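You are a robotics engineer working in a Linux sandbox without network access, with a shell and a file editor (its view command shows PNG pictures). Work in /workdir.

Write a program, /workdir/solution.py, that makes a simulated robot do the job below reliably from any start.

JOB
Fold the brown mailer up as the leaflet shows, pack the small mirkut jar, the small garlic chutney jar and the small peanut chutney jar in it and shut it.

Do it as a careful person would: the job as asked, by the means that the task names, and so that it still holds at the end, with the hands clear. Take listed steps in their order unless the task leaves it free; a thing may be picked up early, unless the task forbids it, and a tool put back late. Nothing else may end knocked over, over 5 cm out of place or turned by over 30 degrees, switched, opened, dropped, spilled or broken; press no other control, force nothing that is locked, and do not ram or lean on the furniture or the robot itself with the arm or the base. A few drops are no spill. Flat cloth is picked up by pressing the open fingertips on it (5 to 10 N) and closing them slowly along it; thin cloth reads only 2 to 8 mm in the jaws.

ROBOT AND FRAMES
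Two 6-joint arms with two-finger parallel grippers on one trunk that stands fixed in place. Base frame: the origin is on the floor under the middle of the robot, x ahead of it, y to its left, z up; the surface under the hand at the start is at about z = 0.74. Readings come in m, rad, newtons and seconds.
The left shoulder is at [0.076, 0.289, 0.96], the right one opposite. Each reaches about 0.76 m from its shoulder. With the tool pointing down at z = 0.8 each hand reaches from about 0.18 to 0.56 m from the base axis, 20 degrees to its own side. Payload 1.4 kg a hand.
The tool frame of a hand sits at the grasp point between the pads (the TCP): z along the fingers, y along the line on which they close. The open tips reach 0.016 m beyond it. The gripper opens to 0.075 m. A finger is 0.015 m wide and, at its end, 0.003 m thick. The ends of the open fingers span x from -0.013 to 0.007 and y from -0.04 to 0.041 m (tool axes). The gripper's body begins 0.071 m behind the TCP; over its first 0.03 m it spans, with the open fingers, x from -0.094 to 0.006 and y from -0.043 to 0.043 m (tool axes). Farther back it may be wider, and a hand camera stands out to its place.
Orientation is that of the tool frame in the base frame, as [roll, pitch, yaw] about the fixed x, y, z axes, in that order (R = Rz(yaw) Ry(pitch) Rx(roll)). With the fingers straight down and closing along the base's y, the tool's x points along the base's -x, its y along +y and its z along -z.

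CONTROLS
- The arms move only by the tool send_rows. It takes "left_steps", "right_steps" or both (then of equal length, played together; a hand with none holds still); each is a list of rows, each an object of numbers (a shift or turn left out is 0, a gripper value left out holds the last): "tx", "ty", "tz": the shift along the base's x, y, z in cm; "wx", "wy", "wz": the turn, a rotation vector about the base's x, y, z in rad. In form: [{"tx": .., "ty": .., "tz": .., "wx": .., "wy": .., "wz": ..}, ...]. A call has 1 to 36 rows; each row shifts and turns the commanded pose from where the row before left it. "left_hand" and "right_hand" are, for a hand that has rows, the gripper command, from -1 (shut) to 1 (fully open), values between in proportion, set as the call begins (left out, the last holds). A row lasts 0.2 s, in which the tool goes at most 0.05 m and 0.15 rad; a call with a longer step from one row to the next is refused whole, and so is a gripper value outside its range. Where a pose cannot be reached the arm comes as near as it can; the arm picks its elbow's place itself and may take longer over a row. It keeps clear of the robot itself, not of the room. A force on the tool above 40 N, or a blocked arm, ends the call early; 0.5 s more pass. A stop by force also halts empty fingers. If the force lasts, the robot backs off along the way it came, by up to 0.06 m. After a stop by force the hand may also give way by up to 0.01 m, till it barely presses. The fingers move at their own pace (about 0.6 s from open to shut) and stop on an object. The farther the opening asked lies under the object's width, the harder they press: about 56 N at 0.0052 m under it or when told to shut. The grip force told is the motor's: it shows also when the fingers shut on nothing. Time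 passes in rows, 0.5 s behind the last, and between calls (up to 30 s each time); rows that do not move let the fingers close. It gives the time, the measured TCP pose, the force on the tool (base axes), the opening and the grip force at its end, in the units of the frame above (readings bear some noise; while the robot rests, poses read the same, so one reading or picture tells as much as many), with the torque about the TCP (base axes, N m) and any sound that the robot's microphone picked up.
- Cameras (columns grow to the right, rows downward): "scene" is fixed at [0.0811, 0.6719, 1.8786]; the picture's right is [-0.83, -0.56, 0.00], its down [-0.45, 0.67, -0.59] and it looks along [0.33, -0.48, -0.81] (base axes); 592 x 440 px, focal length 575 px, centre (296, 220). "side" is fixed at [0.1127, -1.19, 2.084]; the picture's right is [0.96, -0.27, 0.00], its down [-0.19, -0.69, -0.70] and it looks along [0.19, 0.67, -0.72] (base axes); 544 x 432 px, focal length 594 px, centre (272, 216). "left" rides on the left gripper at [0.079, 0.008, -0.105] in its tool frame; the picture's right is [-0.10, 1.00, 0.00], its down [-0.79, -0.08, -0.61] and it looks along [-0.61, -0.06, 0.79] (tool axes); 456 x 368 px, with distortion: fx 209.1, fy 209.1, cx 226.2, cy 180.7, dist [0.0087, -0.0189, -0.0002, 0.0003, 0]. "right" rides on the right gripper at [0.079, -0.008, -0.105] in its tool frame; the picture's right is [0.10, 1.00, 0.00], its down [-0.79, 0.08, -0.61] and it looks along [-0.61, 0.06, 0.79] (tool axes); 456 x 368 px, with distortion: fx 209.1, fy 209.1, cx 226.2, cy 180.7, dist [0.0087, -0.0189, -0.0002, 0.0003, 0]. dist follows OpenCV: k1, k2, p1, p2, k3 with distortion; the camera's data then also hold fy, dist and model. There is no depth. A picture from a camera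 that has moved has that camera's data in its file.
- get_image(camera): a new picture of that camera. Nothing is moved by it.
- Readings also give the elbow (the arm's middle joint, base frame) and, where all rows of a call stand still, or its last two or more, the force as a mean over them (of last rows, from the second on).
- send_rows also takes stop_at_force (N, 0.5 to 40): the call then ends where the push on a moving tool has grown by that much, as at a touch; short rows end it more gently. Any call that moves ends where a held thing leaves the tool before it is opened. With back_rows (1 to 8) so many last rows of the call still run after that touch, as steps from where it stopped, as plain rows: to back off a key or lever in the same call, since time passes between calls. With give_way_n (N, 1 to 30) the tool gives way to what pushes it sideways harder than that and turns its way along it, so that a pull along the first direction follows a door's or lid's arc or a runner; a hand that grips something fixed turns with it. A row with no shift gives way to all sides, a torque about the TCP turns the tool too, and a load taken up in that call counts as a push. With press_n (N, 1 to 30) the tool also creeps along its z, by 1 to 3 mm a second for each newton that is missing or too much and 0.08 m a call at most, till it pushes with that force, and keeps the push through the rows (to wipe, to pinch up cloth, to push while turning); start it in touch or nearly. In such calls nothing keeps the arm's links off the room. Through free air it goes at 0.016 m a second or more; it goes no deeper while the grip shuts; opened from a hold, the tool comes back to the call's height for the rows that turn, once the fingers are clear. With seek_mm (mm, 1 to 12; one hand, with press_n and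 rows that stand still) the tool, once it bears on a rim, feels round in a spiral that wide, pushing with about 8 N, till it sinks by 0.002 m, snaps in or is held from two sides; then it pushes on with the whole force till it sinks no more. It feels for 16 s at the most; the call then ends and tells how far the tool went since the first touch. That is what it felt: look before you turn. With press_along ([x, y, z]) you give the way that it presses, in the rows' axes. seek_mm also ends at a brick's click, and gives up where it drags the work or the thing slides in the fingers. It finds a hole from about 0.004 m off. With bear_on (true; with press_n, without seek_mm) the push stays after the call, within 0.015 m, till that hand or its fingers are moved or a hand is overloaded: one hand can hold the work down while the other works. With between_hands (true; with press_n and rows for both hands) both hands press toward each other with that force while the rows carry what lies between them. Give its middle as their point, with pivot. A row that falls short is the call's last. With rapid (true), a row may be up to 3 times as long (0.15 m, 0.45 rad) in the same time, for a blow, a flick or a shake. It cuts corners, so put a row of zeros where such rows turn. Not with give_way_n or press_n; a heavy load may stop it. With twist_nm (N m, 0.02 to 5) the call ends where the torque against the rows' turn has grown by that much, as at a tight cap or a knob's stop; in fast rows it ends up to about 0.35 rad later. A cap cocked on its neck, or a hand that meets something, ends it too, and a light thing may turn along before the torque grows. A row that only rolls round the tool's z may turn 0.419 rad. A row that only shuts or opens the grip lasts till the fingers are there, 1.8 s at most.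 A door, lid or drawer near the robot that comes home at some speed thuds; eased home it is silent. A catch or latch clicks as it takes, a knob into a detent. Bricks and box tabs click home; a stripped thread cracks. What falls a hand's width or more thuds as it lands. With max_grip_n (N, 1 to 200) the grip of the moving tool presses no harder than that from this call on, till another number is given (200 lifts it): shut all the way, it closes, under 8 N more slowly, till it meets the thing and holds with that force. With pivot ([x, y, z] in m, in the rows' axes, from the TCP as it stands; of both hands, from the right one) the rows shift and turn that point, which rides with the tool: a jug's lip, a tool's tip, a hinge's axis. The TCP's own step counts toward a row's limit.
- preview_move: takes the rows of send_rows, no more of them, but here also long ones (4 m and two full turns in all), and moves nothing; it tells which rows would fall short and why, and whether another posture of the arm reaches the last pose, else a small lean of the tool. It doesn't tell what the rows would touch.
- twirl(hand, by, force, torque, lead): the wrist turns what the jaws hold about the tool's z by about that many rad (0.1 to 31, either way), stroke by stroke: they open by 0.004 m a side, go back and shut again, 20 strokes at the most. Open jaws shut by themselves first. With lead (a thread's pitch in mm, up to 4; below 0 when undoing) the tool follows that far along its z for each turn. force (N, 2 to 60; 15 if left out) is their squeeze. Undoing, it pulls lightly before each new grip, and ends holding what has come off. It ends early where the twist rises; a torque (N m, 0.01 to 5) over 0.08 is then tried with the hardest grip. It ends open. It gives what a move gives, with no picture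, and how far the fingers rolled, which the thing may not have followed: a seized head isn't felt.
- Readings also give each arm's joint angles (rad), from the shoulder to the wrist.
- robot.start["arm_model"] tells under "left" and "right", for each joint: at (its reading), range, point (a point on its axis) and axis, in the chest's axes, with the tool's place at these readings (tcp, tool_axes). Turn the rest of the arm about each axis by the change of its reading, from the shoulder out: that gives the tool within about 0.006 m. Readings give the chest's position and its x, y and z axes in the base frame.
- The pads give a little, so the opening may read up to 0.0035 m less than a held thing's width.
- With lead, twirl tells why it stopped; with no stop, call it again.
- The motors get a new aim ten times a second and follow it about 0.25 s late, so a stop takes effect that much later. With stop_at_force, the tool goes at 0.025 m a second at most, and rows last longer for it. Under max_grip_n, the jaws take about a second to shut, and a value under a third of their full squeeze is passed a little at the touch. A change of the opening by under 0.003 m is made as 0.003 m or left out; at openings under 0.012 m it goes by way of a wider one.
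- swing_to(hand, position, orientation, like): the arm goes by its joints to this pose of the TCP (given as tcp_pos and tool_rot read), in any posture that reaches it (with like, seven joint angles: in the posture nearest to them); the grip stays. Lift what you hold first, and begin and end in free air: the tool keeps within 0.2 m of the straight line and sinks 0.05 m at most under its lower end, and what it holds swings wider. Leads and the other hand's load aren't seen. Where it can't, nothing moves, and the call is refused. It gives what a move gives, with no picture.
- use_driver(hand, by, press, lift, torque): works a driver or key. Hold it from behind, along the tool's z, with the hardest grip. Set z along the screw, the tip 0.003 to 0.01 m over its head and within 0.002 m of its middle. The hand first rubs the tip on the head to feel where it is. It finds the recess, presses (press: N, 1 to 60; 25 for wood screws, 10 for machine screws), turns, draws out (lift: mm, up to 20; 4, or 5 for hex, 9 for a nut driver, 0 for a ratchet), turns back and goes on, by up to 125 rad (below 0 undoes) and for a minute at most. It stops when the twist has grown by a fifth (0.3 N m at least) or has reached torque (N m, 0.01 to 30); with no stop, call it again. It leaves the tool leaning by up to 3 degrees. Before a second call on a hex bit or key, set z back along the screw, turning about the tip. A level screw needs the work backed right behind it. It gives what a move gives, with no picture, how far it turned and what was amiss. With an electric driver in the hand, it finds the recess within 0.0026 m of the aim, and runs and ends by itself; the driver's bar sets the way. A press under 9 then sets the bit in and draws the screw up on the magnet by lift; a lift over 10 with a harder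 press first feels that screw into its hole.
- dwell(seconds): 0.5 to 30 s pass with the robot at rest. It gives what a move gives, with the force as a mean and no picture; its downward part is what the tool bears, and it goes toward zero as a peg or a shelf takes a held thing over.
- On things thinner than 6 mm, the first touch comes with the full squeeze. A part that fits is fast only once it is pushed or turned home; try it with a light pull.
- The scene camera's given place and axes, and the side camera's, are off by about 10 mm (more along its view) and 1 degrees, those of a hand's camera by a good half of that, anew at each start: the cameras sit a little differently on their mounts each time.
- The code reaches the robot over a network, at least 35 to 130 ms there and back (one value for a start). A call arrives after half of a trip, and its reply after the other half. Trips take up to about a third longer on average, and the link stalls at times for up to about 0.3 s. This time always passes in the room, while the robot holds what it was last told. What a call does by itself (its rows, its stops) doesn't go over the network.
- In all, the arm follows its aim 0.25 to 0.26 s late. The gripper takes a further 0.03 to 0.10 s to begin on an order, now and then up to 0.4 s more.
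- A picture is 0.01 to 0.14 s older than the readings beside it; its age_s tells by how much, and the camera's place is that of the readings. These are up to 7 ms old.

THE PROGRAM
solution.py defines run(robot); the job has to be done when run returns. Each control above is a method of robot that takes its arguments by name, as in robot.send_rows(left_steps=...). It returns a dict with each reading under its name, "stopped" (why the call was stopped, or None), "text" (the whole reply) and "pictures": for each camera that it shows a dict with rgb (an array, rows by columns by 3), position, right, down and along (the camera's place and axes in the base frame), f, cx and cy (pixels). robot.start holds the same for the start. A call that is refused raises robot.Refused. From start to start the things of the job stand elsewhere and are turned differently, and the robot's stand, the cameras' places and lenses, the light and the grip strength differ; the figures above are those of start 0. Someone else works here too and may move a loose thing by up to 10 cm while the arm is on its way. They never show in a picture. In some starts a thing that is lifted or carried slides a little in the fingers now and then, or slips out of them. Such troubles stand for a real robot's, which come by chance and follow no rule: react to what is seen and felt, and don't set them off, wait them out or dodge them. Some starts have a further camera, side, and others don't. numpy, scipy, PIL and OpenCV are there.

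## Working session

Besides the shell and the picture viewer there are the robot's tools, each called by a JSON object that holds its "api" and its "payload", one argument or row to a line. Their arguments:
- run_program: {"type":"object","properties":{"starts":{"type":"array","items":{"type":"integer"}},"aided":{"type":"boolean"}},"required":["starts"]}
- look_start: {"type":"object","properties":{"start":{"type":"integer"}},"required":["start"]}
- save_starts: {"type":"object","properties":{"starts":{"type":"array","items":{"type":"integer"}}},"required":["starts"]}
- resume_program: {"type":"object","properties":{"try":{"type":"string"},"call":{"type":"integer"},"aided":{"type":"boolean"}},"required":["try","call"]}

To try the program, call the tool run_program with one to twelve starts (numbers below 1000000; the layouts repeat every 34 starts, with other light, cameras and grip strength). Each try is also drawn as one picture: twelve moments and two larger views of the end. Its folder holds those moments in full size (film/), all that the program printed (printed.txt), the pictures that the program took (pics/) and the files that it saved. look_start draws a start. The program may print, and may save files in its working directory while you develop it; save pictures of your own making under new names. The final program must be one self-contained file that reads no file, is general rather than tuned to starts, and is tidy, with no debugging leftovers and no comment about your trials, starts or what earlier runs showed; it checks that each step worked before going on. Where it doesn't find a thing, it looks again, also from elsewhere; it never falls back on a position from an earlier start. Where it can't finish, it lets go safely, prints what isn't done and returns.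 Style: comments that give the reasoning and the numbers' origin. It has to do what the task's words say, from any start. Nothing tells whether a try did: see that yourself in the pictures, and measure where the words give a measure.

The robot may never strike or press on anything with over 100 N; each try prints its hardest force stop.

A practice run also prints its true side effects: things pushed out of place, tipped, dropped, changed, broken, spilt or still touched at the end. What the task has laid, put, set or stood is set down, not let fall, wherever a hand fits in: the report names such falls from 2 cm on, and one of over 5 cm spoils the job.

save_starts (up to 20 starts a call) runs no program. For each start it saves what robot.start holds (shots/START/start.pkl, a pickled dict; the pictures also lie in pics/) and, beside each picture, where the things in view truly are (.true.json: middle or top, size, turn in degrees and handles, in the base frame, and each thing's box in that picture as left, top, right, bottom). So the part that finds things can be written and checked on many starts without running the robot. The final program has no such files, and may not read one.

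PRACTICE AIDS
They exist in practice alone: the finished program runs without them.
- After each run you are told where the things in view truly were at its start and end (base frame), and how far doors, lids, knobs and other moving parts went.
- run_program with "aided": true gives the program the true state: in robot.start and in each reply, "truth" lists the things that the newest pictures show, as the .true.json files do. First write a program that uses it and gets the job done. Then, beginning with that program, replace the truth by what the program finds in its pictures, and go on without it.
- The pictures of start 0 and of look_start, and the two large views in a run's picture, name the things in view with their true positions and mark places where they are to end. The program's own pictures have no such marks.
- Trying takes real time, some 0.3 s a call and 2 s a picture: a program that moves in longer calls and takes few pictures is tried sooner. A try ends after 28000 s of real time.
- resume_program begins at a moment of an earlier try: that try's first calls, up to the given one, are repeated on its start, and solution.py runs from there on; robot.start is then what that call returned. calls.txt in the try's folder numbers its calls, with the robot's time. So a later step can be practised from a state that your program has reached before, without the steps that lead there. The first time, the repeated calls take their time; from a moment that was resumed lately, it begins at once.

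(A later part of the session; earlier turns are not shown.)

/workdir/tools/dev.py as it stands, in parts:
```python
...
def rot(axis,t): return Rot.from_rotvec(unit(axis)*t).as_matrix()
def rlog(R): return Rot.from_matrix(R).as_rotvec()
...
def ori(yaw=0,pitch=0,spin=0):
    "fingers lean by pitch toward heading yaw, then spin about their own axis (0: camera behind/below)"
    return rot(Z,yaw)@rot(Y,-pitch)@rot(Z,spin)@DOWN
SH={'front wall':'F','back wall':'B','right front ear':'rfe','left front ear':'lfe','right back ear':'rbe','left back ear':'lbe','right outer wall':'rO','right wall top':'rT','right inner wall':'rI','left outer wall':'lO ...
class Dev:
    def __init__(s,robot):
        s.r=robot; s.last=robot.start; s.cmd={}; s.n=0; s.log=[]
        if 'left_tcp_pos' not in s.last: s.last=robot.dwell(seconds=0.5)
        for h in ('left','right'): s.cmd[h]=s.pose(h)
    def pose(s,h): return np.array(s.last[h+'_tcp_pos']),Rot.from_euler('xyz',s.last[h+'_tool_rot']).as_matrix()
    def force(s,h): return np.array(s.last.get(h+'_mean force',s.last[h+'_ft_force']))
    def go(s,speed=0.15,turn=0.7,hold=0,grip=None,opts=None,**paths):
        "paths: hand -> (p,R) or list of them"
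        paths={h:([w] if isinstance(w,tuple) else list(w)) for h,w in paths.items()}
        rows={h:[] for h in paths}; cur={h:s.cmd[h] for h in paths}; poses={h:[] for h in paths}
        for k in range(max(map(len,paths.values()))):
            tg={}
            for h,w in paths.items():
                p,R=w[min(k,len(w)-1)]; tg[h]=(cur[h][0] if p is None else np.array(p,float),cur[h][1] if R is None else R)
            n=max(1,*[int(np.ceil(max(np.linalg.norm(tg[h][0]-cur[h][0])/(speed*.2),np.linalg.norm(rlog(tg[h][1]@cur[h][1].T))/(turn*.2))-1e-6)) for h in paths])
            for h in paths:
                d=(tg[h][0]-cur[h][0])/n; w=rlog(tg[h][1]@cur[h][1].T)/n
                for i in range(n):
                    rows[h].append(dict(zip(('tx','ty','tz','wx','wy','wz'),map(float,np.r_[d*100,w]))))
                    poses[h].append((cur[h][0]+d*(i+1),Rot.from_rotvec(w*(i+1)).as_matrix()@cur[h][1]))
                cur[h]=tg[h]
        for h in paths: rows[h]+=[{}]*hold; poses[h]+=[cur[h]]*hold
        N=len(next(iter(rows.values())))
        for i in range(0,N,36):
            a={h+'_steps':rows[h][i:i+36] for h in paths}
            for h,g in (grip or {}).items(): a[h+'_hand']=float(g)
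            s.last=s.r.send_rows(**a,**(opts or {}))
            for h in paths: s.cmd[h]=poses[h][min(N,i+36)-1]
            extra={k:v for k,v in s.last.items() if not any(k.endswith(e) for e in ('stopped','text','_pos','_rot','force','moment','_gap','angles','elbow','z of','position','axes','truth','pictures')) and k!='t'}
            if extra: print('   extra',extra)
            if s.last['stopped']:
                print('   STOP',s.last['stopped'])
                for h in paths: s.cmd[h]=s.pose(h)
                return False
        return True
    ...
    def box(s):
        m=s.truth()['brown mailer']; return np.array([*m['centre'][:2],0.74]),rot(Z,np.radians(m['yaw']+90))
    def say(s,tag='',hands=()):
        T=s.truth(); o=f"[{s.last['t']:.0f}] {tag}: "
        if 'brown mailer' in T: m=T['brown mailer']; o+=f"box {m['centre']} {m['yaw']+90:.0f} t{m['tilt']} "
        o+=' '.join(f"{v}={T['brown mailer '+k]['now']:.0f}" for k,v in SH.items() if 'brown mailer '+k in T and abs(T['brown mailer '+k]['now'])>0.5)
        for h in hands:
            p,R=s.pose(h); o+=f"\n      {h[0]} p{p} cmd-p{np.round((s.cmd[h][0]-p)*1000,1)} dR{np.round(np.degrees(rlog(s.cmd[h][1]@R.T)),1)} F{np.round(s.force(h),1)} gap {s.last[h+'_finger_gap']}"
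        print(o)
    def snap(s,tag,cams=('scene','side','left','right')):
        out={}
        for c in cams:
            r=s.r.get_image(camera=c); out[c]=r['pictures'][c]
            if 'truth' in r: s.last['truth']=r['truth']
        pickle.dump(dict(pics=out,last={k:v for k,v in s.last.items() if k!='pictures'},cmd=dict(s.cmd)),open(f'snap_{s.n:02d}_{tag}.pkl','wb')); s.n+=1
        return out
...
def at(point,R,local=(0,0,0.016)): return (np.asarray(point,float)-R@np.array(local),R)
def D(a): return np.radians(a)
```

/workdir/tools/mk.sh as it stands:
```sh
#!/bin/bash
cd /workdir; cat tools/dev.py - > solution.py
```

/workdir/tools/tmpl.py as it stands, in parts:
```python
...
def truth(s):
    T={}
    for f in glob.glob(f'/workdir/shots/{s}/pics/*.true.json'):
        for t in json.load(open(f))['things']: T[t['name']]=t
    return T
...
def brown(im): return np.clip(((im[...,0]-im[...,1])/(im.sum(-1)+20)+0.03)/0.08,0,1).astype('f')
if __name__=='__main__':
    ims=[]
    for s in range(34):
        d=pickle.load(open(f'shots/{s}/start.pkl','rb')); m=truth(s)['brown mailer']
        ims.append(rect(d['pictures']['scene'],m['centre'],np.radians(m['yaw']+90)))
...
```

View /workdir/v/t.png

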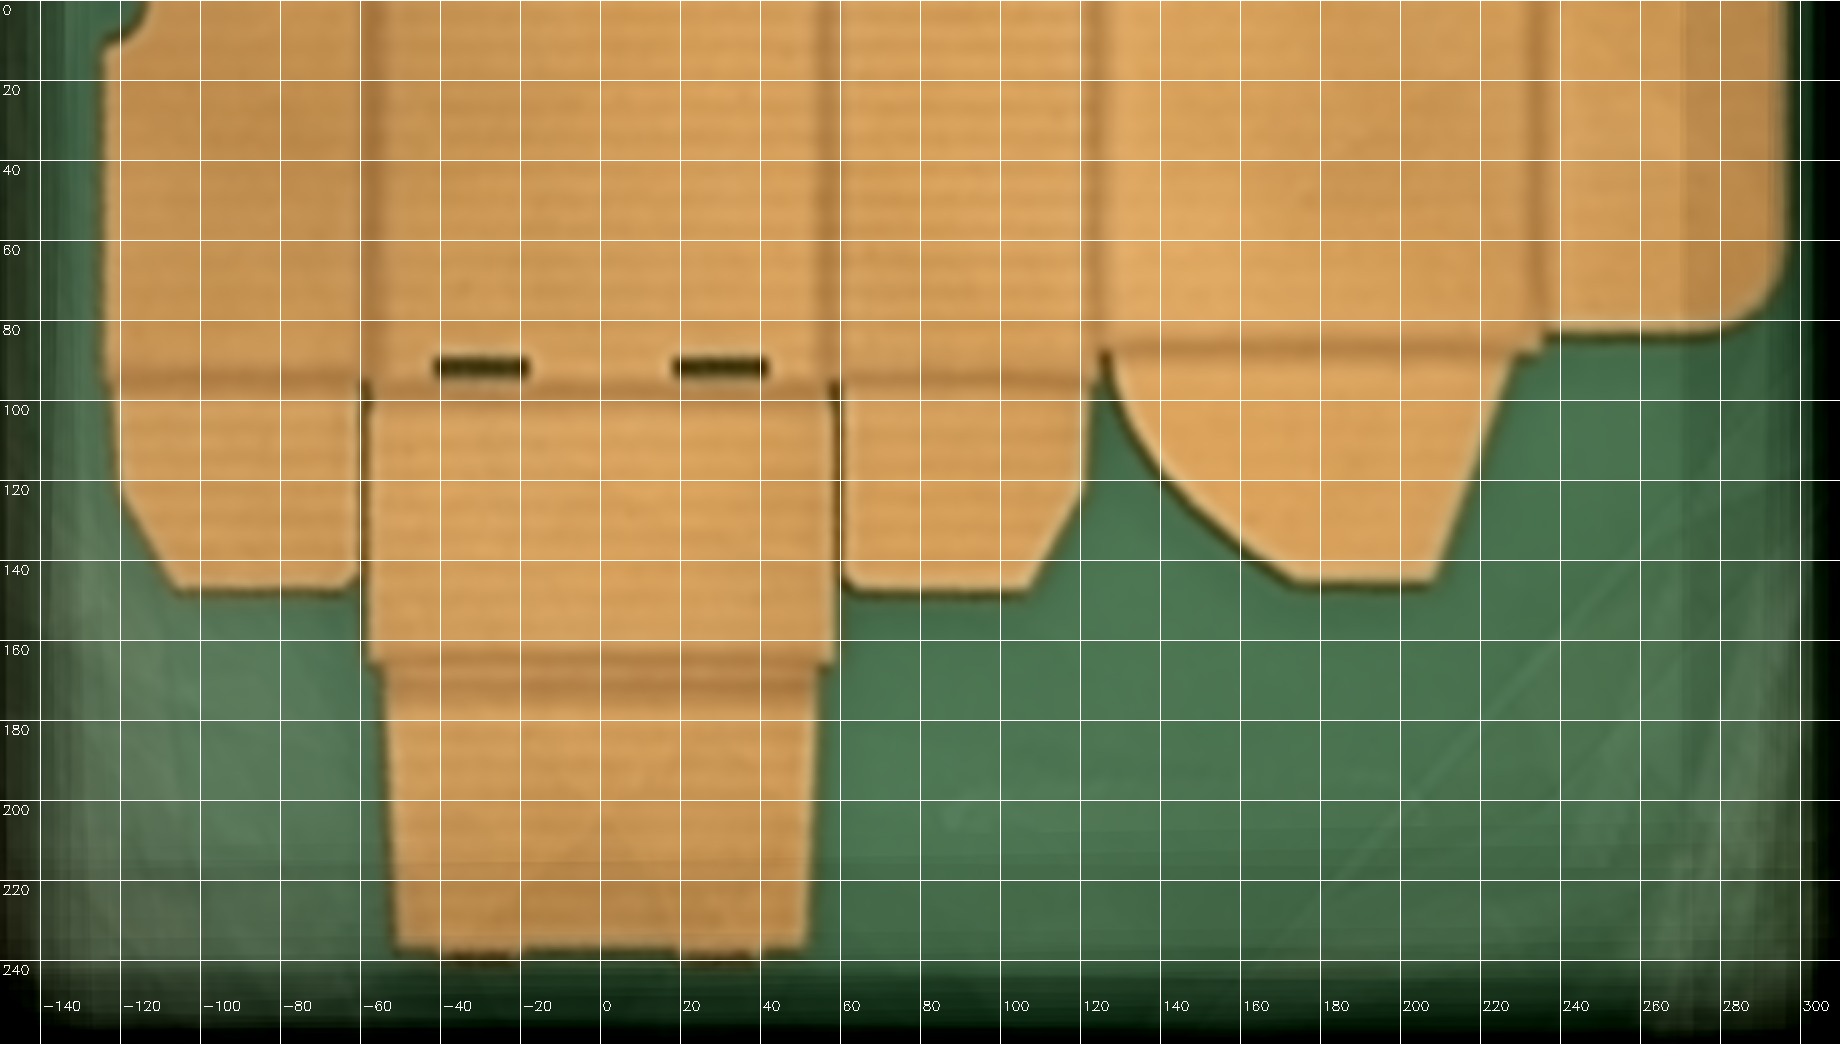

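```bash
cd /workdir
cat > tools/model.py <<'E'
def mirror(pts): return pts+[(x,-y) for x,y in pts[::-1]]
def build_panels():
    P={}
    def add(name,parent,hinge,out,pts): P[name]=(parent,np.array([*hinge,0])/1e3,np.cross(out,Z),np.array([(x,y,0) for x,y in pts])/1e3)
    add('base',None,(0,0),X,mirror([(-56.5,98),(56.5,98)]))
    add('F','base',(-56.5,0),-X,mirror([(-113,4),(-116,8),(-123.5,11.5),(-123.5,95),(-56.5,95)]))
    add('B','base',(56.5,0),X,mirror([(56.5,95),(123.5,95)]))
    add('L','B',(123.5,0),X,mirror([(123.5,87.7),(234,87.7)]))
    add('T','L',(234,0),X,mirror([(234,83),(277,83),(286,80.5),(293,74),(296,64)]))
    ear=[(60.5,95),(60.5,144),(64,147.5),(107,147.5),(120.5,123),(122.5,95)]
    for n,s in (('l',1),('r',-1)):
        side=lambda pts,k=1:[(k*x,s*y) for x,y in pts]
        add(n+'fe','F',(0,95*s),s*Y,side(ear,-1))
        add(n+'be','B',(0,95*s),s*Y,side(ear))
        add(n+'O','base',(0,98.2*s),s*Y,side([(-58,98.2),(-58,165.3),(58,165.3),(58,98.2)]))
        add(n+'T',n+'O',(0,165.3*s),s*Y,side([(-54,165.3),(-54,172),(54,172),(54,165.3)]))
        add(n+'I',n+'T',(0,172*s),s*Y,side([(-54,172),(-51,236.5),(51,236.5),(54,172)]))
        add(n+'W','L',(0,87.7*s),s*Y,side([(127,87.7),(131,104),(140,119),(155,133),(174,145.5),(208,145.5),(228,87.7)]))
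    return P
PANELS=build_panels()
def frames(ang):
    "panel -> (R,t) from flat blank coordinates (z=0 mid-plane of the card) to the box frame; angles in degrees"
    F={}
    for n,(par,h,ax,_) in PANELS.items():
        if par is None: F[n]=(np.eye(3),np.array([0,0,0.0015])); continue
        Rp,tp=F[par]; R=rot(ax,np.radians(ang.get(n,0.)))
        F[n]=(Rp@R,tp+Rp@(h-R@h))
    return F
def project(pic,P,pose=None):
    p,C=pose if pose is not None else campose(pic)
    v=(P-p)@C; z=np.maximum(v[...,2],1e-3); a=v[...,0]/z; b=v[...,1]/z
    if 'dist' in pic:
        k1,k2,p1,p2,k3=pic['dist']; r=np.minimum(a*a+b*b,2.5); g=1+r*(k1+r*(k2+r*k3))
        a,b=a*g+2*p1*a*b+p2*(r+2*a*a),b*g+p1*(r+2*b*b)+2*p2*a*b
    return np.stack([pic['cx']+pic['f']*a,pic['cy']+pic.get('fy',pic['f'])*b],-1)
def campose(pic): return np.array(pic['position'],float),Rot.from_matrix(np.column_stack([pic['right'],pic['down'],pic['along']])).as_matrix()
def sample(im,uv): 
    s=uv.shape[:-1]; uv=uv.reshape(-1,1,2).astype('f') if uv.ndim!=3 else uv.astype('f')
    o=cv2.remap(im,uv[...,0],uv[...,1],cv2.INTER_LINEAR,borderMode=cv2.BORDER_CONSTANT,borderValue=(np.nan,)*3)
    return o.reshape(s+im.shape[2:])
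def flat_outline(step=0.005):
    pts=[];nrm=[]
    polys=[(p[3][:,:2]*1e3).astype('f') for p in PANELS.values()]
    for q in polys:
        sg=np.sign(cv2.contourArea(q,True))
        for a,b in zip(q,np.roll(q,-1,0)):
            L=np.linalg.norm(b-a); n=sg*np.array([b[1]-a[1],a[0]-b[0]])/L; k=max(1,int(L/1e3/step))
            for t in (np.arange(k)+.5)/k:
                m=a+t*(b-a)
                if all(cv2.pointPolygonTest(o,tuple(map(float,m+n*e)),False)<0 for o in polys for e in (1,6)): pts.append([*m/1e3,0.003]); nrm.append([*n,0])
    return np.array(pts),np.array(nrm)
E
cat > tools/pnp.py <<'E'
exec(open('/workdir/tools/dev.py').read()); exec(open('/workdir/tools/model.py').read())
import glob,json
OP,ON=flat_outline()
def chroma(rgb):
    f=cv2.GaussianBlur(rgb.astype('f'),(0,0),0.7); s=f.sum(-1)+15
    return np.dstack([(f[...,0]-f[...,1])/s,(f[...,1]-f[...,2])/s,s/765])
def pnp(pic,c,B,dbg=None):
    ch=chroma(pic['rgb']); p,C=campose(pic); p0,C0=p,C
    P=c+OP@B.T; N=ON@B.T
    for rng in (22,14,8,5,3,3):
        uv=project(pic,P,(p,C)); t=project(pic,P+0.001*np.cross(Z,N),(p,C))-uv; n=np.c_[t[:,1],-t[:,0]]; n/=np.linalg.norm(n,axis=1)[:,None]+1e-9
        n*=np.sign(((project(pic,P+0.001*N,(p,C))-uv)*n).sum(1))[:,None]
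        s=np.arange(-rng-3,rng+3.1,0.5); v=sample(ch,uv[:,None]+s[:,None]*n[:,None])[...,0]
        a,b=v[:,:-12],v[:,12:]; g=v[:,4:-8]-v[:,8:-4]
        g=np.where((a>0.04)&(b<-0.025),g,0); g=np.nan_to_num(g); k=g.argmax(1); ok=g.max(1)>0.03
        w=np.maximum(g-0.5*g.max(1)[:,None],0)*(np.abs(np.arange(g.shape[1])-k[:,None])<5); off=(w*s[6:-6]).sum(1)/(w.sum(1)+1e-9)
        tg=uv+off[:,None]*n
        if ok.sum()<20: return None
        for it in range(4):
            def res(x): return ((project(pic,P[ok],(p+x[:3],Rot.from_rotvec(x[3:]).as_matrix()@C))-tg[ok])*n[ok]).sum(1)
            r=res(np.zeros(6)); J=np.column_stack([(res(e*1e-5)-r)/1e-5 for e in np.eye(6)])
            w=1/(1+(r/(rng/5))**2); Pr=np.diag([1/.02]*3+[1/.08]*3)**2
            x=-np.linalg.solve(J.T@(J*w[:,None])+Pr,J.T@(w*r)+Pr@np.r_[p-p0,rlog(C@C0.T)]); p=p+x[:3]; C=Rot.from_rotvec(x[3:]).as_matrix()@C
    cov=np.linalg.inv(J.T@(J*w[:,None])+Pr)
    return p,C,ok.sum(),np.sqrt((w*r*r).sum()/w.sum()),cov
def truth(s):
    T={}
    for f in glob.glob(f'/workdir/shots/{s}/pics/*.true.json'):
        for t in json.load(open(f))['things']: T[t['name']]=t
    return T
def true_box(T):
    m=T['brown mailer']; c=np.array([*m['centre'][:2],0.74]); y0=np.radians(m['yaw']+90)
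    A=[];Bp=[]
    for k,v in SH.items():
        t=T.get('brown mailer '+k)
        if t and v in('lO','rO','lT','rT','lI','rI','F','B','L','T') and abs(t['now'])<1: A.append(PANELS[v][1][:2]); Bp.append(t['pivot'][:2])
    A=np.array(A+[[0,0]]);Bp=np.array(Bp+[c[:2]]); a=A-A.mean(0); b=Bp-Bp.mean(0)
    y=np.arctan2((a[:,0]*b[:,1]-a[:,1]*b[:,0]).sum(),(a*b).sum()) if len(A)>2 else y0; B=rot(Z,y)
    return np.r_[Bp.mean(0)-B[:2,:2]@A.mean(0),0.74],B
def report(pic,last,h,c,B):
    o=pnp(pic,c,B)
    if o is None: return 'none'
    p,C,n,rms,cov=o; p0,C0=campose(pic); dR=C@C0.T
    R=Rot.from_euler('xyz',last[h+'_tool_rot']).as_matrix(); tip=np.array(last[h+'_tcp_pos'])+0.016*R[:,2]
    return f"{h[0]} n{n} rms{rms:.2f} dcam{np.round((p-p0)*1e3,1)} drot{np.round(np.degrees(rlog(dR)),1)} dtip{np.round((p+dR@(tip-p0)-tip)*1e3,1)} sd{np.round(np.sqrt(np.diag(cov))[:3]*1e3,1)}"
if __name__=='__main__':
    for s in range(0,34,2):
        d=pickle.load(open(f'shots/{s}/start.pkl','rb')); c,B=true_box(truth(s))
        print(s,report(d['pictures']['left'],d,'left',c,B))
    c,B=true_box(truth(0))
    for f in sorted(glob.glob('runs/006_start0/snap*')):
        d=pickle.load(open(f,'rb'))
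        for h in('left','right'): print(f[-12:],report(d['pics'][h],d['last'],h,c,B))
E
python3 tools/pnp.py
```

```text
0 l n274 rms0.33 dcam[ -7.8  -3.  -17.4] drot[-0.6 -4.7 -3.7] dtip[  1.4  -9.6 -10.5] sd[0.6 1.1 0.6]
2 l n207 rms0.32 dcam[  8.2   2.3 -12.3] drot[ 0.3 -0.3  1.5] dtip[  9.    4.9 -11.9] sd[0.7 1.9 1.3]
4 l n212 rms0.33 dcam[-1.9 -6.9 -1.4] drot[ 1.  -2.1  1.5] dtip[ 2.7 -2.7  1.4] sd[0.8 1.7 1.3]
6 l n236 rms0.32 dcam[ 6.5  1.7 -3.1] drot[ 1.8  0.9 -0.4] dtip[ 4.6  5.  -4.5] sd[0.6 1.4 0.7]
8 l n194 rms0.27 dcam[-7.1  0.6  2.9] drot[-1.3 -0.6  1.2] dtip[-5.6 -0.5  4. ] sd[1.1 1.8 1.6]
10 l n180 rms0.25 dcam[-5.2 -6.2 -1.7] drot[ 2.1 -1.8  0.7] dtip[-1.4 -0.9  0.7] sd[0.9 2.3 1.5]
12 l n250 rms0.30 dcam[-1.2  6.   9.4] drot[ 1.2  2.  -3. ] dtip[-5.9  4.5  6.6] sd[1.2 1.7 1. ]
14 l n245 rms0.35 dcam[10.8  2.4 -8.2] drot[ 4.5  0.2 -0.3] dtip[10.3 11.4 -8.9] sd[0.8 1.3 0.8]
16 l n276 rms0.31 dcam[ 3.   1.4 -2.7] drot[3.6 0.5 1.3] dtip[ 1.9 10.8 -3.7] sd[0.8 1.8 0.9]
18 l n231 rms0.32 dcam[2.9 1.3 1.2] drot[1.2 0.9 0.7] dtip[ 1.1  4.8 -0.2] sd[0.9 1.4 0.6]
20 l n230 rms0.30 dcam[ 4.7 13.9 -5.3] drot[ 0.4 -0.7 -0.9] dtip[ 6.  13.6 -4.4] sd[0.8 1.2 0.7]
22 l n251 rms0.35 dcam[  3.1  -2.4 -14.7] drot[ 0.1 -2.5 -0.1] dtip[  8.3  -2.3 -11.1] sd[0.6 1.4 1.1]
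24 l n235 rms0.29 dcam[ -4.9 -14.9   1. ] drot[-0.4 -1.3  4.3] dtip[-1.6 -9.6  2.9] sd[1.  2.  1.3]
26 l n248 rms0.34 dcam[-9. -5.  1.] drot[-2.  -2.6  3.5] dtip[-3.1 -4.1  4.9] sd[0.8 1.3 1.1]
28 l n246 rms0.29 dcam[-1.3  7.9  8.2] drot[-1.7 -0.9 -0.4] dtip[0.6 3.6 9.8] sd[1.3 1.3 1.2]
30 l n284 rms0.31 dcam[-8.6 -9.4  0.9] drot[-1.7 -2.5  2.1] dtip[-3.1 -9.8  4.6] sd[0.9 1.5 1.2]
32 none
00_table.pkl l n116 rms0.28 dcam[ -4.4  -4.8 -13.5] drot[ 0.6 -4.6 -3.6] dtip[ 3.5 -8.6 -7.3] sd[0.3 0.6 0.4]
00_table.pkl r n213 rms0.40 dcam[ 1.1 -6.7  6.9] drot[0.5 1.  1.7] dtip[-3.1 -3.8  6.5] sd[0.3 0.3 0.5]
_01_edge.pkl l n114 rms0.29 dcam[ -4.5  -5.  -13.4] drot[ 0.6 -4.6 -3.5] dtip[ 3.4 -8.7 -7.2] sd[0.4 0.6 0.5]
_01_edge.pkl r n197 rms0.40 dcam[ 1.7 -8.9  6.3] drot[0.2 1.  1.7] dtip[-2.4 -6.5  5.4] sd[0.3 0.3 0.5]
ap_02_a5.pkl l n117 rms0.29 dcam[ -4.4  -4.8 -13.6] drot[ 0.6 -4.7 -3.6] dtip[ 3.5 -8.6 -7.3] sd[0.4 0.6 0.5]
ap_02_a5.pkl r n205 rms0.40 dcam[ 1.9 -8.8  5.6] drot[0.3 1.1 1.6] dtip[-2.3 -6.4  4.7] sd[0.3 0.3 0.5]
p_03_a10.pkl l n117 rms0.28 dcam[ -4.5  -4.7 -13.5] drot[ 0.6 -4.6 -3.6] dtip[ 3.4 -8.5 -7.3] sd[0.3 0.6 0.4]
p_03_a10.pkl r n210 rms0.41 dcam[ 1.7 -8.3  5.5] drot[0.3 1.1 1.7] dtip[-2.6 -5.8  4.7] sd[0.3 0.3 0.5]
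p_04_a20.pkl l n117 rms0.29 dcam[ -4.4  -4.8 -13.4] drot[ 0.6 -4.6 -3.6] dtip[ 3.5 -8.5 -7.2] sd[0.3 0.6 0.4]
p_04_a20.pkl r n209 rms0.39 dcam[ 1.6 -8.5  5.7] drot[0.2 1.1 1.7] dtip[-2.7 -6.1  4.6] sd[0.3 0.3 0.7]
p_05_a30.pkl l n117 rms0.29 dcam[ -4.4  -5.1 -13.2] drot[ 0.6 -4.6 -3.5] dtip[ 3.4 -8.7 -7.1] sd[0.3 0.6 0.4]
p_05_a30.pkl r n211 rms0.40 dcam[ 1.8 -8.1  6.5] drot[0.  1.2 1.7] dtip[-2.6 -6.1  5.2] sd[0.3 0.3 0.8]
```

```bash
cd /workdir
tools/mk.sh <<'E'
def run(robot):
    d=Dev(robot); c,B=d.box(); yaw=np.arctan2(B[1,0],B[0,0])
    P=lambda x,y,z: c+B@[x,y,z]
    RL=ori(yaw-0.3,0)
    RR=ori(yaw+D(90),D(35),D(-90))
    low=(0,0.0375*(1 if RR[2,1]<0 else -1),0.016)
    d.go(left=at(P(0,0.08,0.05),RL),right=at(P(0,-0.25,0.15),RR,low),grip={'left':-1,'right':1},hold=1)
    d.go(left=at(P(0,0.08,-0.02),RL),right=at(P(0,-0.25,0.02),RR,low),speed=0.08,hold=2)
    d.go(right=at(P(0,-0.25,-0.004),RR,low),speed=0.04,hold=2)
    for y in (-0.225,-0.215,-0.21):
        d.go(right=at(P(0,y,-0.003),RR,low),speed=0.04,hold=2); d.say(f'y{y}',['right'])
    d.snap('edge')
    for a in (5,10,20,30,45,60,75,90):
        r=0.112
        d.go(right=at(P(0,-0.092-r*np.cos(D(a)),r*np.sin(D(a))),RR,low),speed=0.04,hold=2); d.snap(f'a{a}',('scene','right')); d.say(f'a{a}')
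    d.go(right=at(P(0,-0.25,0.12),RR,low),speed=0.04,hold=2); d.snap('rel',('scene','right')); d.say('rel')
    d.go(right=(None,None),hold=25); d.say('5s')
E
```

```text
(no output)
```

{"api": "run_program", "payload": {
  "starts": [0],
  "aided": true
}}

```text
start 0: the program ran to its end; ended at 38 s after 38 calls; force stops 0; side effects: gift box is still touched; picture: runs/007_start0/film.png
truly, at the start (base frame, m): brown mailer middle [0.384, 0.118, 0.741], turned -84.0 degrees; small mirkut jar middle [0.551, -0.104, 0.766], turned -152.0 degrees; brown mailer inside top [0.388, 0.118, 0.743], turned -84.0 degrees; small garlic chutney jar middle [0.563, -0.185, 0.766], turned -152.0 degrees; small peanut chutney jar middle [0.575, -0.266, 0.766], turned -152.0 degrees; brown mailer front wall middle [0.295, 0.108, 0.741], turned to 0.0 degrees (shut 90.0, open 0.0); brown mailer right front ear middle [0.309, -0.011, 0.741], turned to -0.0 degrees (shut 90.0, open 0.0); brown mailer right outer wall middle [0.398, -0.014, 0.741], turned to -0.0 degrees (shut 90.0, open 0.0); brown mailer left front ear middle [0.283, 0.228, 0.741], turned to -0.0 degrees (shut 90.0, open 0.0); brown mailer right wall top middle [0.402, -0.05, 0.741], turned to 0.0 degrees (shut 90.0, open 0.0); brown mailer back wall middle [0.474, 0.127, 0.741], turned to -0.0 degrees (shut 90.0, open 0.0); brown mailer left outer wall middle [0.37, 0.249, 0.741], turned to -0.0 degrees (shut 90.0, open 0.0); brown mailer right back ear middle [0.485, 0.008, 0.741], turned to 0.0 degrees (shut 90.0, open 0.0); rice tin middle [0.365, -0.585, 0.762], turned -90.0 degrees; brown mailer right inner wall middle [0.406, -0.086, 0.741], turned to 0.0 degrees (shut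 90.0, open 0.0); brown mailer left wall top middle [0.366, 0.286, 0.741], turned to 0.0 degrees (shut 90.0, open 0.0)
truly, at the end (base frame, m): brown mailer middle [0.384, 0.118, 0.741], turned -84.0 degrees; small mirkut jar middle [0.551, -0.104, 0.766], turned -152.0 degrees; brown mailer inside top [0.388, 0.119, 0.743], turned -84.0 degrees; small garlic chutney jar middle [0.563, -0.185, 0.766], turned -152.0 degrees; small peanut chutney jar middle [0.575, -0.266, 0.766], turned -152.0 degrees; brown mailer left outer wall middle [0.37, 0.249, 0.742], turned to 0.0 degrees (shut 90.0, open 0.0); brown mailer left wall top middle [0.366, 0.286, 0.742], turned to -0.0 degrees (shut 90.0, open 0.0); brown mailer left back ear middle [0.46, 0.247, 0.742], turned to 0.0 degrees (shut 90.0, open 0.0); brown mailer left front ear middle [0.283, 0.228, 0.742], turned to 0.0 degrees (shut 90.0, open 0.0); brown mailer back wall middle [0.474, 0.128, 0.741], turned to 0.0 degrees (shut 90.0, open 0.0); brown mailer front wall middle [0.295, 0.109, 0.742], turned to 0.0 degrees (shut 90.0, open 0.0); brown mailer left inner wall middle [0.362, 0.322, 0.742], turned to -0.0 degrees (shut 90.0, open 0.0); brown mailer right inner wall middle [0.406, -0.086, 0.742], turned to -0.0 degrees (shut 90.0, open 0.0); brown mailer right wall top middle [0.402, -0.05, 0.742], turned to -0.0 degrees (shut 90.0, open 0.0); brown mailer right outer wall middle [0.398, -0.013, 0.742], turned to 0.0 degrees (shut 90.0, open 0.0); brown mailer left lid wing middle [0.55, 0.248, 0.742], turned to 0.0 degrees (shut 90.0, open 0.0)
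truly, parts that move: brown mailer front wall turns from 90 (shut) to 0 (open) degrees: 0 at the start, 0 to 0 on the way, 0 at the end; brown mailer right front ear turns from 90 (shut) to 0 (open) degrees: -0 at the start, -0 to -0 on the way, 0 at the end; brown mailer right outer wall turns from 90 (shut) to 0 (open) degrees: -0 at the start, -0 to -0 on the way, 0 at the end; brown mailer left front ear turns from 90 (shut) to 0 (open) degrees: -0 at the start, -0 to -0 on the way, 0 at the end; brown mailer right wall top turns from 90 (shut) to 0 (open) degrees: 0 at the start, 0 to 0 on the way, -0 at the end; brown mailer back wall turns from 90 (shut) to 0 (open) degrees: -0 at the start, -0 to -0 on the way, 0 at the end; brown mailer left outer wall turns from 90 (shut) to 0 (open) degrees: -0 at the start, -0 to -0 on the way, 0 at the end; brown mailer right back ear turns from 90 (shut) to 0 (open) degrees: 0 at the start, 0 to 0 on the way, 0 at the end
[10] y-0.225: box [0.384, 0.118, 0.741] 6 t0 
      r p[ 0.4109 -0.0962  0.7758] cmd-p[-5.6 11.9 -4.2] dR[1.5 0.5 1.2] F[ 2.3 -3.8  4.1] gap 0.075
[11] y-0.215: box [0.384, 0.118, 0.741] 6 t0 
      r p[ 0.409  -0.0882  0.7761] cmd-p[-4.8 13.8 -4.5] dR[1.5 0.4 1.2] F[ 1.4 -5.5  4.6] gap 0.075
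[12] y-0.21: box [0.384, 0.118, 0.741] 6 t0 
      r p[ 0.4099 -0.0868  0.7755] cmd-p[-6.2 17.4 -3.9] dR[2.4 0.6 1.5] F[-1.6 -6.9  4.9] gap 0.075
[14] a5: box [0.384, 0.118, 0.741] 6 t0 
[16] a10: box [0.384, 0.118, 0.741] 6 t0 
[17] a20: box [0.384, 0.118, 0.741] 6 t0 
[19] a30: box [0.384, 0.118, 0.741] 6 t0 
[21] a45: box [0.384, 0.118, 0.741] 6 t0 
[23] a60: box [0.384, 0.118, 0.741] 6 t0 
[25] a75: box [0.384, 0.118, 0.741] 6 t0 
[27] a90: box [0.384, 0.118, 0.741] 6 t0 
[32] rel: box [0.384, 0.118, 0.741] 6 t0 
[38] 5s: box [0.384, 0.118, 0.741] 6 t0
```

```bash
cd /workdir; python3 tools/sheet.py last right 0,2,3,4,5,6,8,9 4 400
```

```text
(no output)
```

View /workdir/v/s.png

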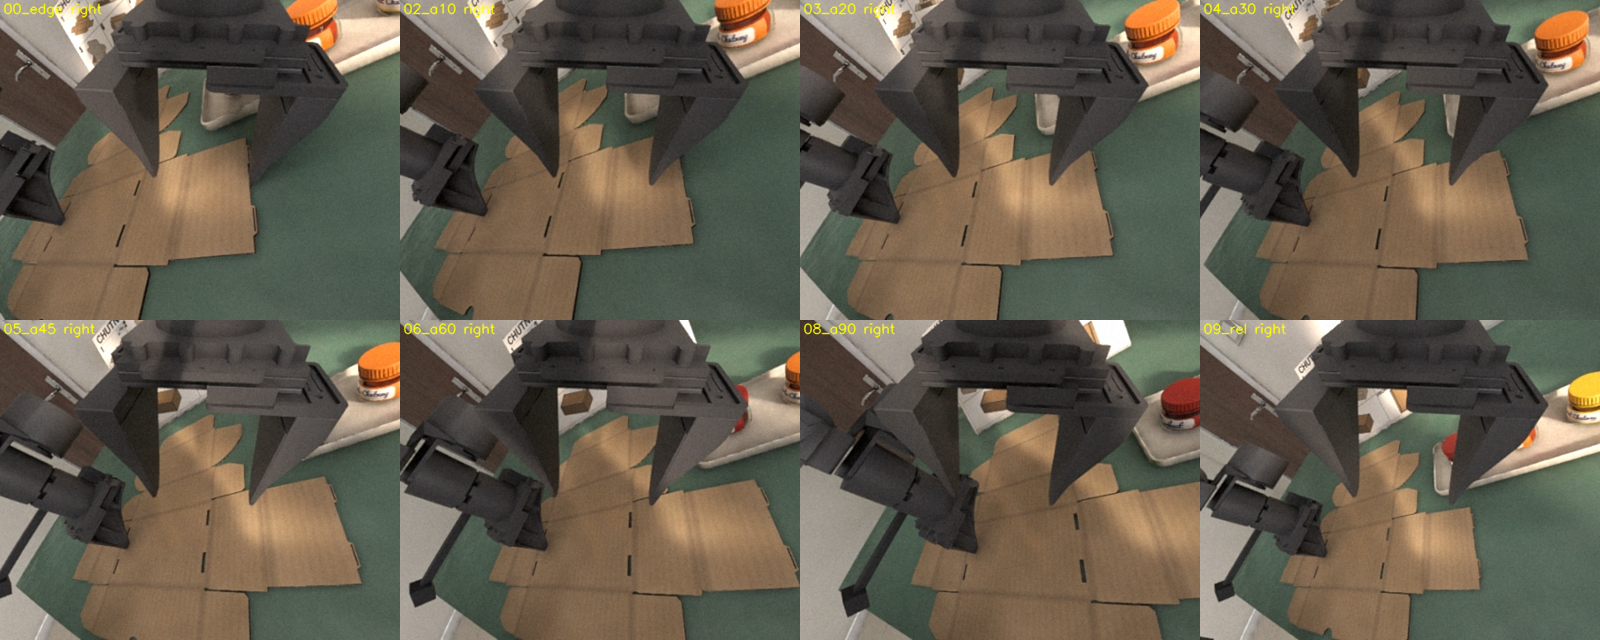

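```bash
cd /workdir; tools/mk.sh <<'E'
def run(robot):
    d=Dev(robot); c,B=d.box(); yaw=np.arctan2(B[1,0],B[0,0])
    P=lambda x,y,z: c+B@[x,y,z]
    RL=ori(yaw-0.3,0)
    d.go(left=at(P(0,0.08,0.05),RL),grip={'left':-1},hold=1)
    d.go(left=at(P(0,0.08,-0.035),RL),speed=0.08,hold=2)
    for lean,spin in ((62,-90),(50,-90),(12,-90),(25,0),(5,0),(45,0)):
        RR=ori(yaw+D(90),D(lean),D(spin))
        low=(0,0.0375*(1 if RR[2,1]<0 else -1),0.016) if spin else (0.003,0,0.016)
        d.go(right=at(P(0,-0.25,0.10),RR,low),grip={'right':1 if spin else -1})
        d.go(right=[at(P(0,-0.25,0.02),RR,low),at(P(0,-0.25,-0.004),RR,low)],speed=0.05,hold=2)
        z0=(d.pose('right')[0]+d.pose('right')[1]@low)[2]-0.74
        d.go(right=at(P(0,-0.205,z0-0.004),RR,low),speed=0.03,hold=2)
        tip=(d.pose('right')[0]+d.pose('right')[1]@low-c)@B
        d.snap('edge',('right',))
        d.say(f'lean {lean} spin {spin} z0 {z0:.4f} tip {tip} F{d.force("right")}')
        d.go(right=at(P(0,-0.205,z0+0.025),RR,low),speed=0.015,hold=2); d.snap(f'l{lean}',('right',)); d.say('up')
        d.go(right=at(P(0,-0.255,z0+0.025),RR,low),speed=0.05,hold=2); d.say('rel')
E
```

```text
(no output)
```

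{"api": "run_program", "payload": {
  "starts": [0],
  "aided": true
}}

```text
start 0: the program ran to its end; ended at 82 s after 44 calls; force stops 0; side effects: gift box is still touched; picture: runs/008_start0/film.png
truly, at the start (base frame, m): brown mailer middle [0.384, 0.118, 0.741], turned -84.0 degrees; small mirkut jar middle [0.551, -0.104, 0.766], turned -152.0 degrees; brown mailer inside top [0.388, 0.118, 0.743], turned -84.0 degrees; small garlic chutney jar middle [0.563, -0.185, 0.766], turned -152.0 degrees; small peanut chutney jar middle [0.575, -0.266, 0.766], turned -152.0 degrees; brown mailer front wall middle [0.295, 0.108, 0.741], turned to 0.0 degrees (shut 90.0, open 0.0); brown mailer right front ear middle [0.309, -0.011, 0.741], turned to -0.0 degrees (shut 90.0, open 0.0); brown mailer right outer wall middle [0.398, -0.014, 0.741], turned to -0.0 degrees (shut 90.0, open 0.0); brown mailer left front ear middle [0.283, 0.228, 0.741], turned to -0.0 degrees (shut 90.0, open 0.0); brown mailer right wall top middle [0.402, -0.05, 0.741], turned to 0.0 degrees (shut 90.0, open 0.0); brown mailer back wall middle [0.474, 0.127, 0.741], turned to -0.0 degrees (shut 90.0, open 0.0); brown mailer left outer wall middle [0.37, 0.249, 0.741], turned to -0.0 degrees (shut 90.0, open 0.0); brown mailer right back ear middle [0.485, 0.008, 0.741], turned to 0.0 degrees (shut 90.0, open 0.0); rice tin middle [0.365, -0.585, 0.762], turned -90.0 degrees; brown mailer right inner wall middle [0.406, -0.086, 0.741], turned to 0.0 degrees (shut 90.0, open 0.0); brown mailer left wall top middle [0.366, 0.286, 0.741], turned to 0.0 degrees (shut 90.0, open 0.0)
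truly, at the end (base frame, m): brown mailer middle [0.385, 0.118, 0.741], turned -84.0 degrees; small mirkut jar middle [0.551, -0.104, 0.766], turned -152.0 degrees; brown mailer inside top [0.389, 0.119, 0.743], turned -84.0 degrees; small garlic chutney jar middle [0.563, -0.185, 0.766], turned -152.0 degrees; small peanut chutney jar middle [0.575, -0.266, 0.766], turned -152.0 degrees; brown mailer left outer wall middle [0.37, 0.25, 0.742], turned to 0.0 degrees (shut 90.0, open 0.0); brown mailer right inner wall middle [0.407, -0.085, 0.742], turned to 0.0 degrees (shut 90.0, open 0.0); brown mailer left wall top middle [0.366, 0.286, 0.742], turned to -0.0 degrees (shut 90.0, open 0.0); brown mailer left back ear middle [0.46, 0.247, 0.742], turned to 0.0 degrees (shut 90.0, open 0.0); brown mailer right wall top middle [0.403, -0.049, 0.742], turned to -0.0 degrees (shut 90.0, open 0.0); brown mailer left front ear middle [0.284, 0.228, 0.742], turned to 0.0 degrees (shut 90.0, open 0.0); brown mailer back wall middle [0.474, 0.128, 0.741], turned to 0.0 degrees (shut 90.0, open 0.0); brown mailer front wall middle [0.295, 0.109, 0.742], turned to 0.0 degrees (shut 90.0, open 0.0); brown mailer left inner wall middle [0.362, 0.322, 0.742], turned to -0.0 degrees (shut 90.0, open 0.0); brown mailer right outer wall middle [0.399, -0.013, 0.742], turned to 0.0 degrees (shut 90.0, open 0.0); jar tray middle [0.563, -0.185, 0.747], turned -82.0 degrees
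truly, parts that move: brown mailer front wall turns from 90 (shut) to 0 (open) degrees: 0 at the start, 0 to 0 on the way, 0 at the end; brown mailer right front ear turns from 90 (shut) to 0 (open) degrees: -0 at the start, -0 to -0 on the way, 0 at the end; brown mailer right outer wall turns from 90 (shut) to 0 (open) degrees: -0 at the start, -0 to 5.5 on the way, 0 at the end; brown mailer left front ear turns from 90 (shut) to 0 (open) degrees: -0 at the start, -0 to -0 on the way, 0 at the end; brown mailer right wall top turns from 90 (shut) to 0 (open) degrees: 0 at the start, -0.1 to 4.7 on the way, -0 at the end; brown mailer back wall turns from 90 (shut) to 0 (open) degrees: -0 at the start, -0 to -0 on the way, 0 at the end; brown mailer left outer wall turns from 90 (shut) to 0 (open) degrees: -0 at the start, -0 to -0 on the way, 0 at the end; brown mailer right back ear turns from 90 (shut) to 0 (open) degrees: 0 at the start, 0 to 0 on the way, 0 at the end
[14] lean 62 spin -90 z0 0.0026 tip [ 0.0088 -0.2298  0.002 ] F[  4.62 -13.1    3.06]: box [0.384, 0.118, 0.741] 6 t0 
[17] up: box [0.384, 0.118, 0.741] 6 t0 rT=5 rI=5
[19] rel: box [0.384, 0.118, 0.741] 6 t0 rI=1
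[26] lean 50 spin -90 z0 0.0012 tip [ 0.0058 -0.2238  0.0021] F[ 3.96 -8.68  3.68]: box [0.384, 0.118, 0.741] 6 t0 rO=2 rT=1 rI=1
[29] up: box [0.384, 0.118, 0.741] 6 t0 rO=6 rT=4 rI=4
[31] rel: box [0.384, 0.118, 0.741] 6 t0 rI=1
[38] lean 12 spin -90 z0 0.0009 tip [-0.0018 -0.2276  0.0007] F[-3.59 -6.84  2.78]: box [0.384, 0.118, 0.741] 6 t0 rI=1
[41] up: box [0.384, 0.118, 0.741] 6 t0 rO=5 rT=4 rI=3
[43] rel: box [0.384, 0.118, 0.741] 6 t0 rI=1
[52] lean 25 spin 0 z0 0.0021 tip [-0.     -0.2328  0.0025] F[-4.22 -8.69  5.73]: box [0.384, 0.118, 0.741] 6 t0 
[55] up: box [0.384, 0.118, 0.741] 6 t0 
[57] rel: box [0.385, 0.118, 0.741] 6 t0 
[64] lean 5 spin 0 z0 0.0012 tip [-0.0022 -0.2377  0.0017] F[-2.25 -9.48  2.71]: box [0.385, 0.118, 0.741] 6 t0 
[67] up: box [0.385, 0.118, 0.741] 6 t0 rT=1 rI=1
[69] rel: box [0.385, 0.118, 0.741] 6 t0 rT=1 rI=1
[77] lean 45 spin 0 z0 0.0021 tip [ 0.0025 -0.2305  0.0028] F[ -0.3  -11.23   8.12]: box [0.385, 0.118, 0.741] 6 t0 
[80] up: box [0.385, 0.118, 0.741] 6 t0 
[82] rel: box [0.385, 0.118, 0.741] 6 t0
```

```bash
cd /workdir
tools/mk.sh <<'E'
def run(robot):
    d=Dev(robot); c,B=d.box(); yaw=np.arctan2(B[1,0],B[0,0])
    P=lambda x,y,z: c+B@[x,y,z]
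    RL=ori(yaw-0.3,0)
    d.go(left=at(P(0,0.085,0.05),RL),grip={'left':-1},hold=1)
    d.go(left=at(P(0,0.085,-0.035),RL),speed=0.08,hold=2)
    RR=ori(yaw+D(90),D(50),D(-90))
    low=(0,0.0375*(1 if RR[2,1]<0 else -1),0.016)
    d.go(right=at(P(0,-0.25,0.10),RR,low),grip={'right':1})
    d.go(right=[at(P(0,-0.25,0.02),RR,low),at(P(0,-0.25,-0.003),RR,low)],speed=0.05,hold=2)
    d.go(right=at(P(0,-0.20,-0.003),RR,low),speed=0.03,hold=2); d.say('wedge',['right'])
    d.go(right=[at(P(0,-0.20,0.01),RR,low),at(P(0,-0.18,0.02),RR,low)],speed=0.03,hold=2); d.say('in',['right']); d.snap('in',('right',))
    arc=lambda a,r,R,loc: at(P(0,-0.092-r*np.cos(D(a)),r*np.sin(D(a))),R,loc)
    for a in (30,45,60):
        d.go(right=arc(a,0.09,RR,low),speed=0.04,hold=2); d.say(f'a{a}'); d.snap(f'a{a}',('right',))
    d.go(right=[arc(45,0.11,RR,low),arc(35,0.18,RR,low)],speed=0.06,hold=2); d.say('rel'); d.snap('rel',('right',))
    RR=ori(yaw+D(90),D(65),D(-90)); low=(0,0,0.016)
    d.go(right=at(P(0,-0.27,0.03),RR),grip={'right':-1})
    d.go(right=at(P(0,-0.16,0.015),RR),speed=0.06,hold=2); d.say('under'); d.snap('under',('right',))
    for a in (45,70,90,110,130):
        d.go(right=[arc(b,0.05,RR,low) for b in range(20,a+1,10)],speed=0.05,hold=2); d.say(f'push{a}'); d.snap(f'p{a}',('right',))
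        d.go(right=[arc(b,0.05,RR,low) for b in range(a,19,-10)],speed=0.08,hold=2); d.say('  rel')
    d.go(right=(None,None),hold=35); d.say('7s')
E
```

```text
(no output)
```

{"api": "run_program", "payload": {
  "starts": [0],
  "aided": true
}}

```text
start 0: the program ran to its end; ended at 63 s after 34 calls; force stops 0; side effects: gift box is still touched; picture: runs/009_start0/film.png
truly, at the start (base frame, m): brown mailer middle [0.384, 0.118, 0.741], turned -84.0 degrees; small mirkut jar middle [0.551, -0.104, 0.766], turned -152.0 degrees; brown mailer inside top [0.388, 0.118, 0.743], turned -84.0 degrees; small garlic chutney jar middle [0.563, -0.185, 0.766], turned -152.0 degrees; small peanut chutney jar middle [0.575, -0.266, 0.766], turned -152.0 degrees; brown mailer front wall middle [0.295, 0.108, 0.741], turned to 0.0 degrees (shut 90.0, open 0.0); brown mailer right front ear middle [0.309, -0.011, 0.741], turned to -0.0 degrees (shut 90.0, open 0.0); brown mailer right outer wall middle [0.398, -0.014, 0.741], turned to -0.0 degrees (shut 90.0, open 0.0); brown mailer left front ear middle [0.283, 0.228, 0.741], turned to -0.0 degrees (shut 90.0, open 0.0); brown mailer right wall top middle [0.402, -0.05, 0.741], turned to 0.0 degrees (shut 90.0, open 0.0); brown mailer back wall middle [0.474, 0.127, 0.741], turned to -0.0 degrees (shut 90.0, open 0.0); brown mailer left outer wall middle [0.37, 0.249, 0.741], turned to -0.0 degrees (shut 90.0, open 0.0); brown mailer right back ear middle [0.485, 0.008, 0.741], turned to 0.0 degrees (shut 90.0, open 0.0); rice tin middle [0.365, -0.585, 0.762], turned -90.0 degrees; brown mailer right inner wall middle [0.406, -0.086, 0.741], turned to 0.0 degrees (shut 90.0,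 open 0.0); brown mailer left wall top middle [0.366, 0.286, 0.741], turned to 0.0 degrees (shut 90.0, open 0.0)
truly, at the end (base frame, m): brown mailer middle [0.385, 0.127, 0.741], turned -84.0 degrees; small mirkut jar middle [0.551, -0.104, 0.766], turned -152.0 degrees; brown mailer inside top [0.389, 0.127, 0.743], turned -84.0 degrees; small garlic chutney jar middle [0.563, -0.185, 0.766], turned -152.0 degrees; small peanut chutney jar middle [0.575, -0.266, 0.766], turned -152.0 degrees; brown mailer right wall top middle [0.402, -0.041, 0.742], turned to 1.1 degrees (shut 90.0, open 0.0); brown mailer right outer wall middle [0.399, -0.004, 0.741], turned to -0.0 degrees (shut 90.0, open 0.0); brown mailer right inner wall middle [0.406, -0.077, 0.743], turned to 1.2 degrees (shut 90.0, open 0.0); brown mailer left outer wall middle [0.372, 0.258, 0.742], turned to 0.0 degrees (shut 90.0, open 0.0); brown mailer left wall top middle [0.368, 0.295, 0.742], turned to -0.0 degrees (shut 90.0, open 0.0); brown mailer left back ear middle [0.461, 0.256, 0.742], turned to 0.0 degrees (shut 90.0, open 0.0); brown mailer right front ear middle [0.309, -0.001, 0.742], turned to 0.0 degrees (shut 90.0, open 0.0); brown mailer right back ear middle [0.486, 0.017, 0.742], turned to 0.0 degrees (shut 90.0, open 0.0); brown mailer left front ear middle [0.285, 0.237, 0.742], turned to 0.0 degrees (shut 90.0, open 0.0); brown mailer back wall middle [0.475, 0.136, 0.742], turned to 0.0 degrees (shut 90.0, open 0.0); brown mailer front wall middle [0.296, 0.118, 0.742], turned to 0.0 degrees (shut 90.0, open 0.0)
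truly, parts that move: brown mailer front wall turns from 90 (shut) to 0 (open) degrees: 0 at the start, 0 to 0 on the way, 0 at the end; brown mailer right front ear turns from 90 (shut) to 0 (open) degrees: -0 at the start, -0 to -0 on the way, 0 at the end; brown mailer right outer wall turns from 90 (shut) to 0 (open) degrees: -0 at the start, -0 to -0 on the way, -0 at the end; brown mailer left front ear turns from 90 (shut) to 0 (open) degrees: -0 at the start, -0 to -0 on the way, 0 at the end; brown mailer right wall top turns from 90 (shut) to 0 (open) degrees: 0 at the start, 0 to 1.1 on the way, 1.1 at the end; brown mailer back wall turns from 90 (shut) to 0 (open) degrees: -0 at the start, -0 to -0 on the way, 0 at the end; brown mailer left outer wall turns from 90 (shut) to 0 (open) degrees: -0 at the start, -0 to -0 on the way, 0 at the end; brown mailer right back ear turns from 90 (shut) to 0 (open) degrees: 0 at the start, 0 to 0 on the way, 0 at the end
[14] wedge: box [0.385, 0.121, 0.741] 6 t0 
      r p[ 0.4188 -0.0924  0.7802] cmd-p[-15.1  23.3  -4.2] dR[2.9 0.7 3.1] F[  4.  -11.1   5.5] gap 0.075
[16] in: box [0.385, 0.124, 0.741] 6 t0 
      r p[ 0.4164 -0.0845  0.7802] cmd-p[-14.8  35.3  18.8] dR[7.9 1.7 3.5] F[  4.8 -11.4  -0.4] gap 0.075
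[18] a30: box [0.385, 0.127, 0.741] 6 t0 rT=1 rI=1
[20] a45: box [0.385, 0.127, 0.741] 6 t0 rT=1 rI=1
[21] a60: box [0.385, 0.127, 0.741] 6 t0 rT=1 rI=1
[24] rel: box [0.385, 0.127, 0.741] 6 t0 rT=1 rI=1
[29] under: box [0.385, 0.127, 0.741] 6 t0 rT=1 rI=1
[31] push45: box [0.385, 0.127, 0.741] 6 t0 rT=1 rI=1
[33]   rel: box [0.385, 0.127, 0.741] 6 t0 rT=1 rI=1
[35] push70: box [0.385, 0.127, 0.741] 6 t0 rT=1 rI=1
[37]   rel: box [0.385, 0.127, 0.741] 6 t0 rT=1 rI=1
[40] push90: box [0.385, 0.127, 0.741] 6 t0 rT=1 rI=1
[42]   rel: box [0.385, 0.127, 0.741] 6 t0 rT=1 rI=1
[45] push110: box [0.385, 0.127, 0.741] 6 t0 rT=1 rI=1
[48]   rel: box [0.385, 0.127, 0.741] 6 t0 rT=1 rI=1
[52] push130: box [0.385, 0.127, 0.741] 6 t0 rT=1 rI=1
[55]   rel: box [0.385, 0.127, 0.741] 6 t0 rT=1 rI=1
[63] 7s: box [0.385, 0.127, 0.741] 6 t0 rT=1 rI=1
```

```bash
cd /workdir; python3 tools/sheet.py last right 0,2,3,4,5,7,8,10 4 400
```

```text
(no output)
```

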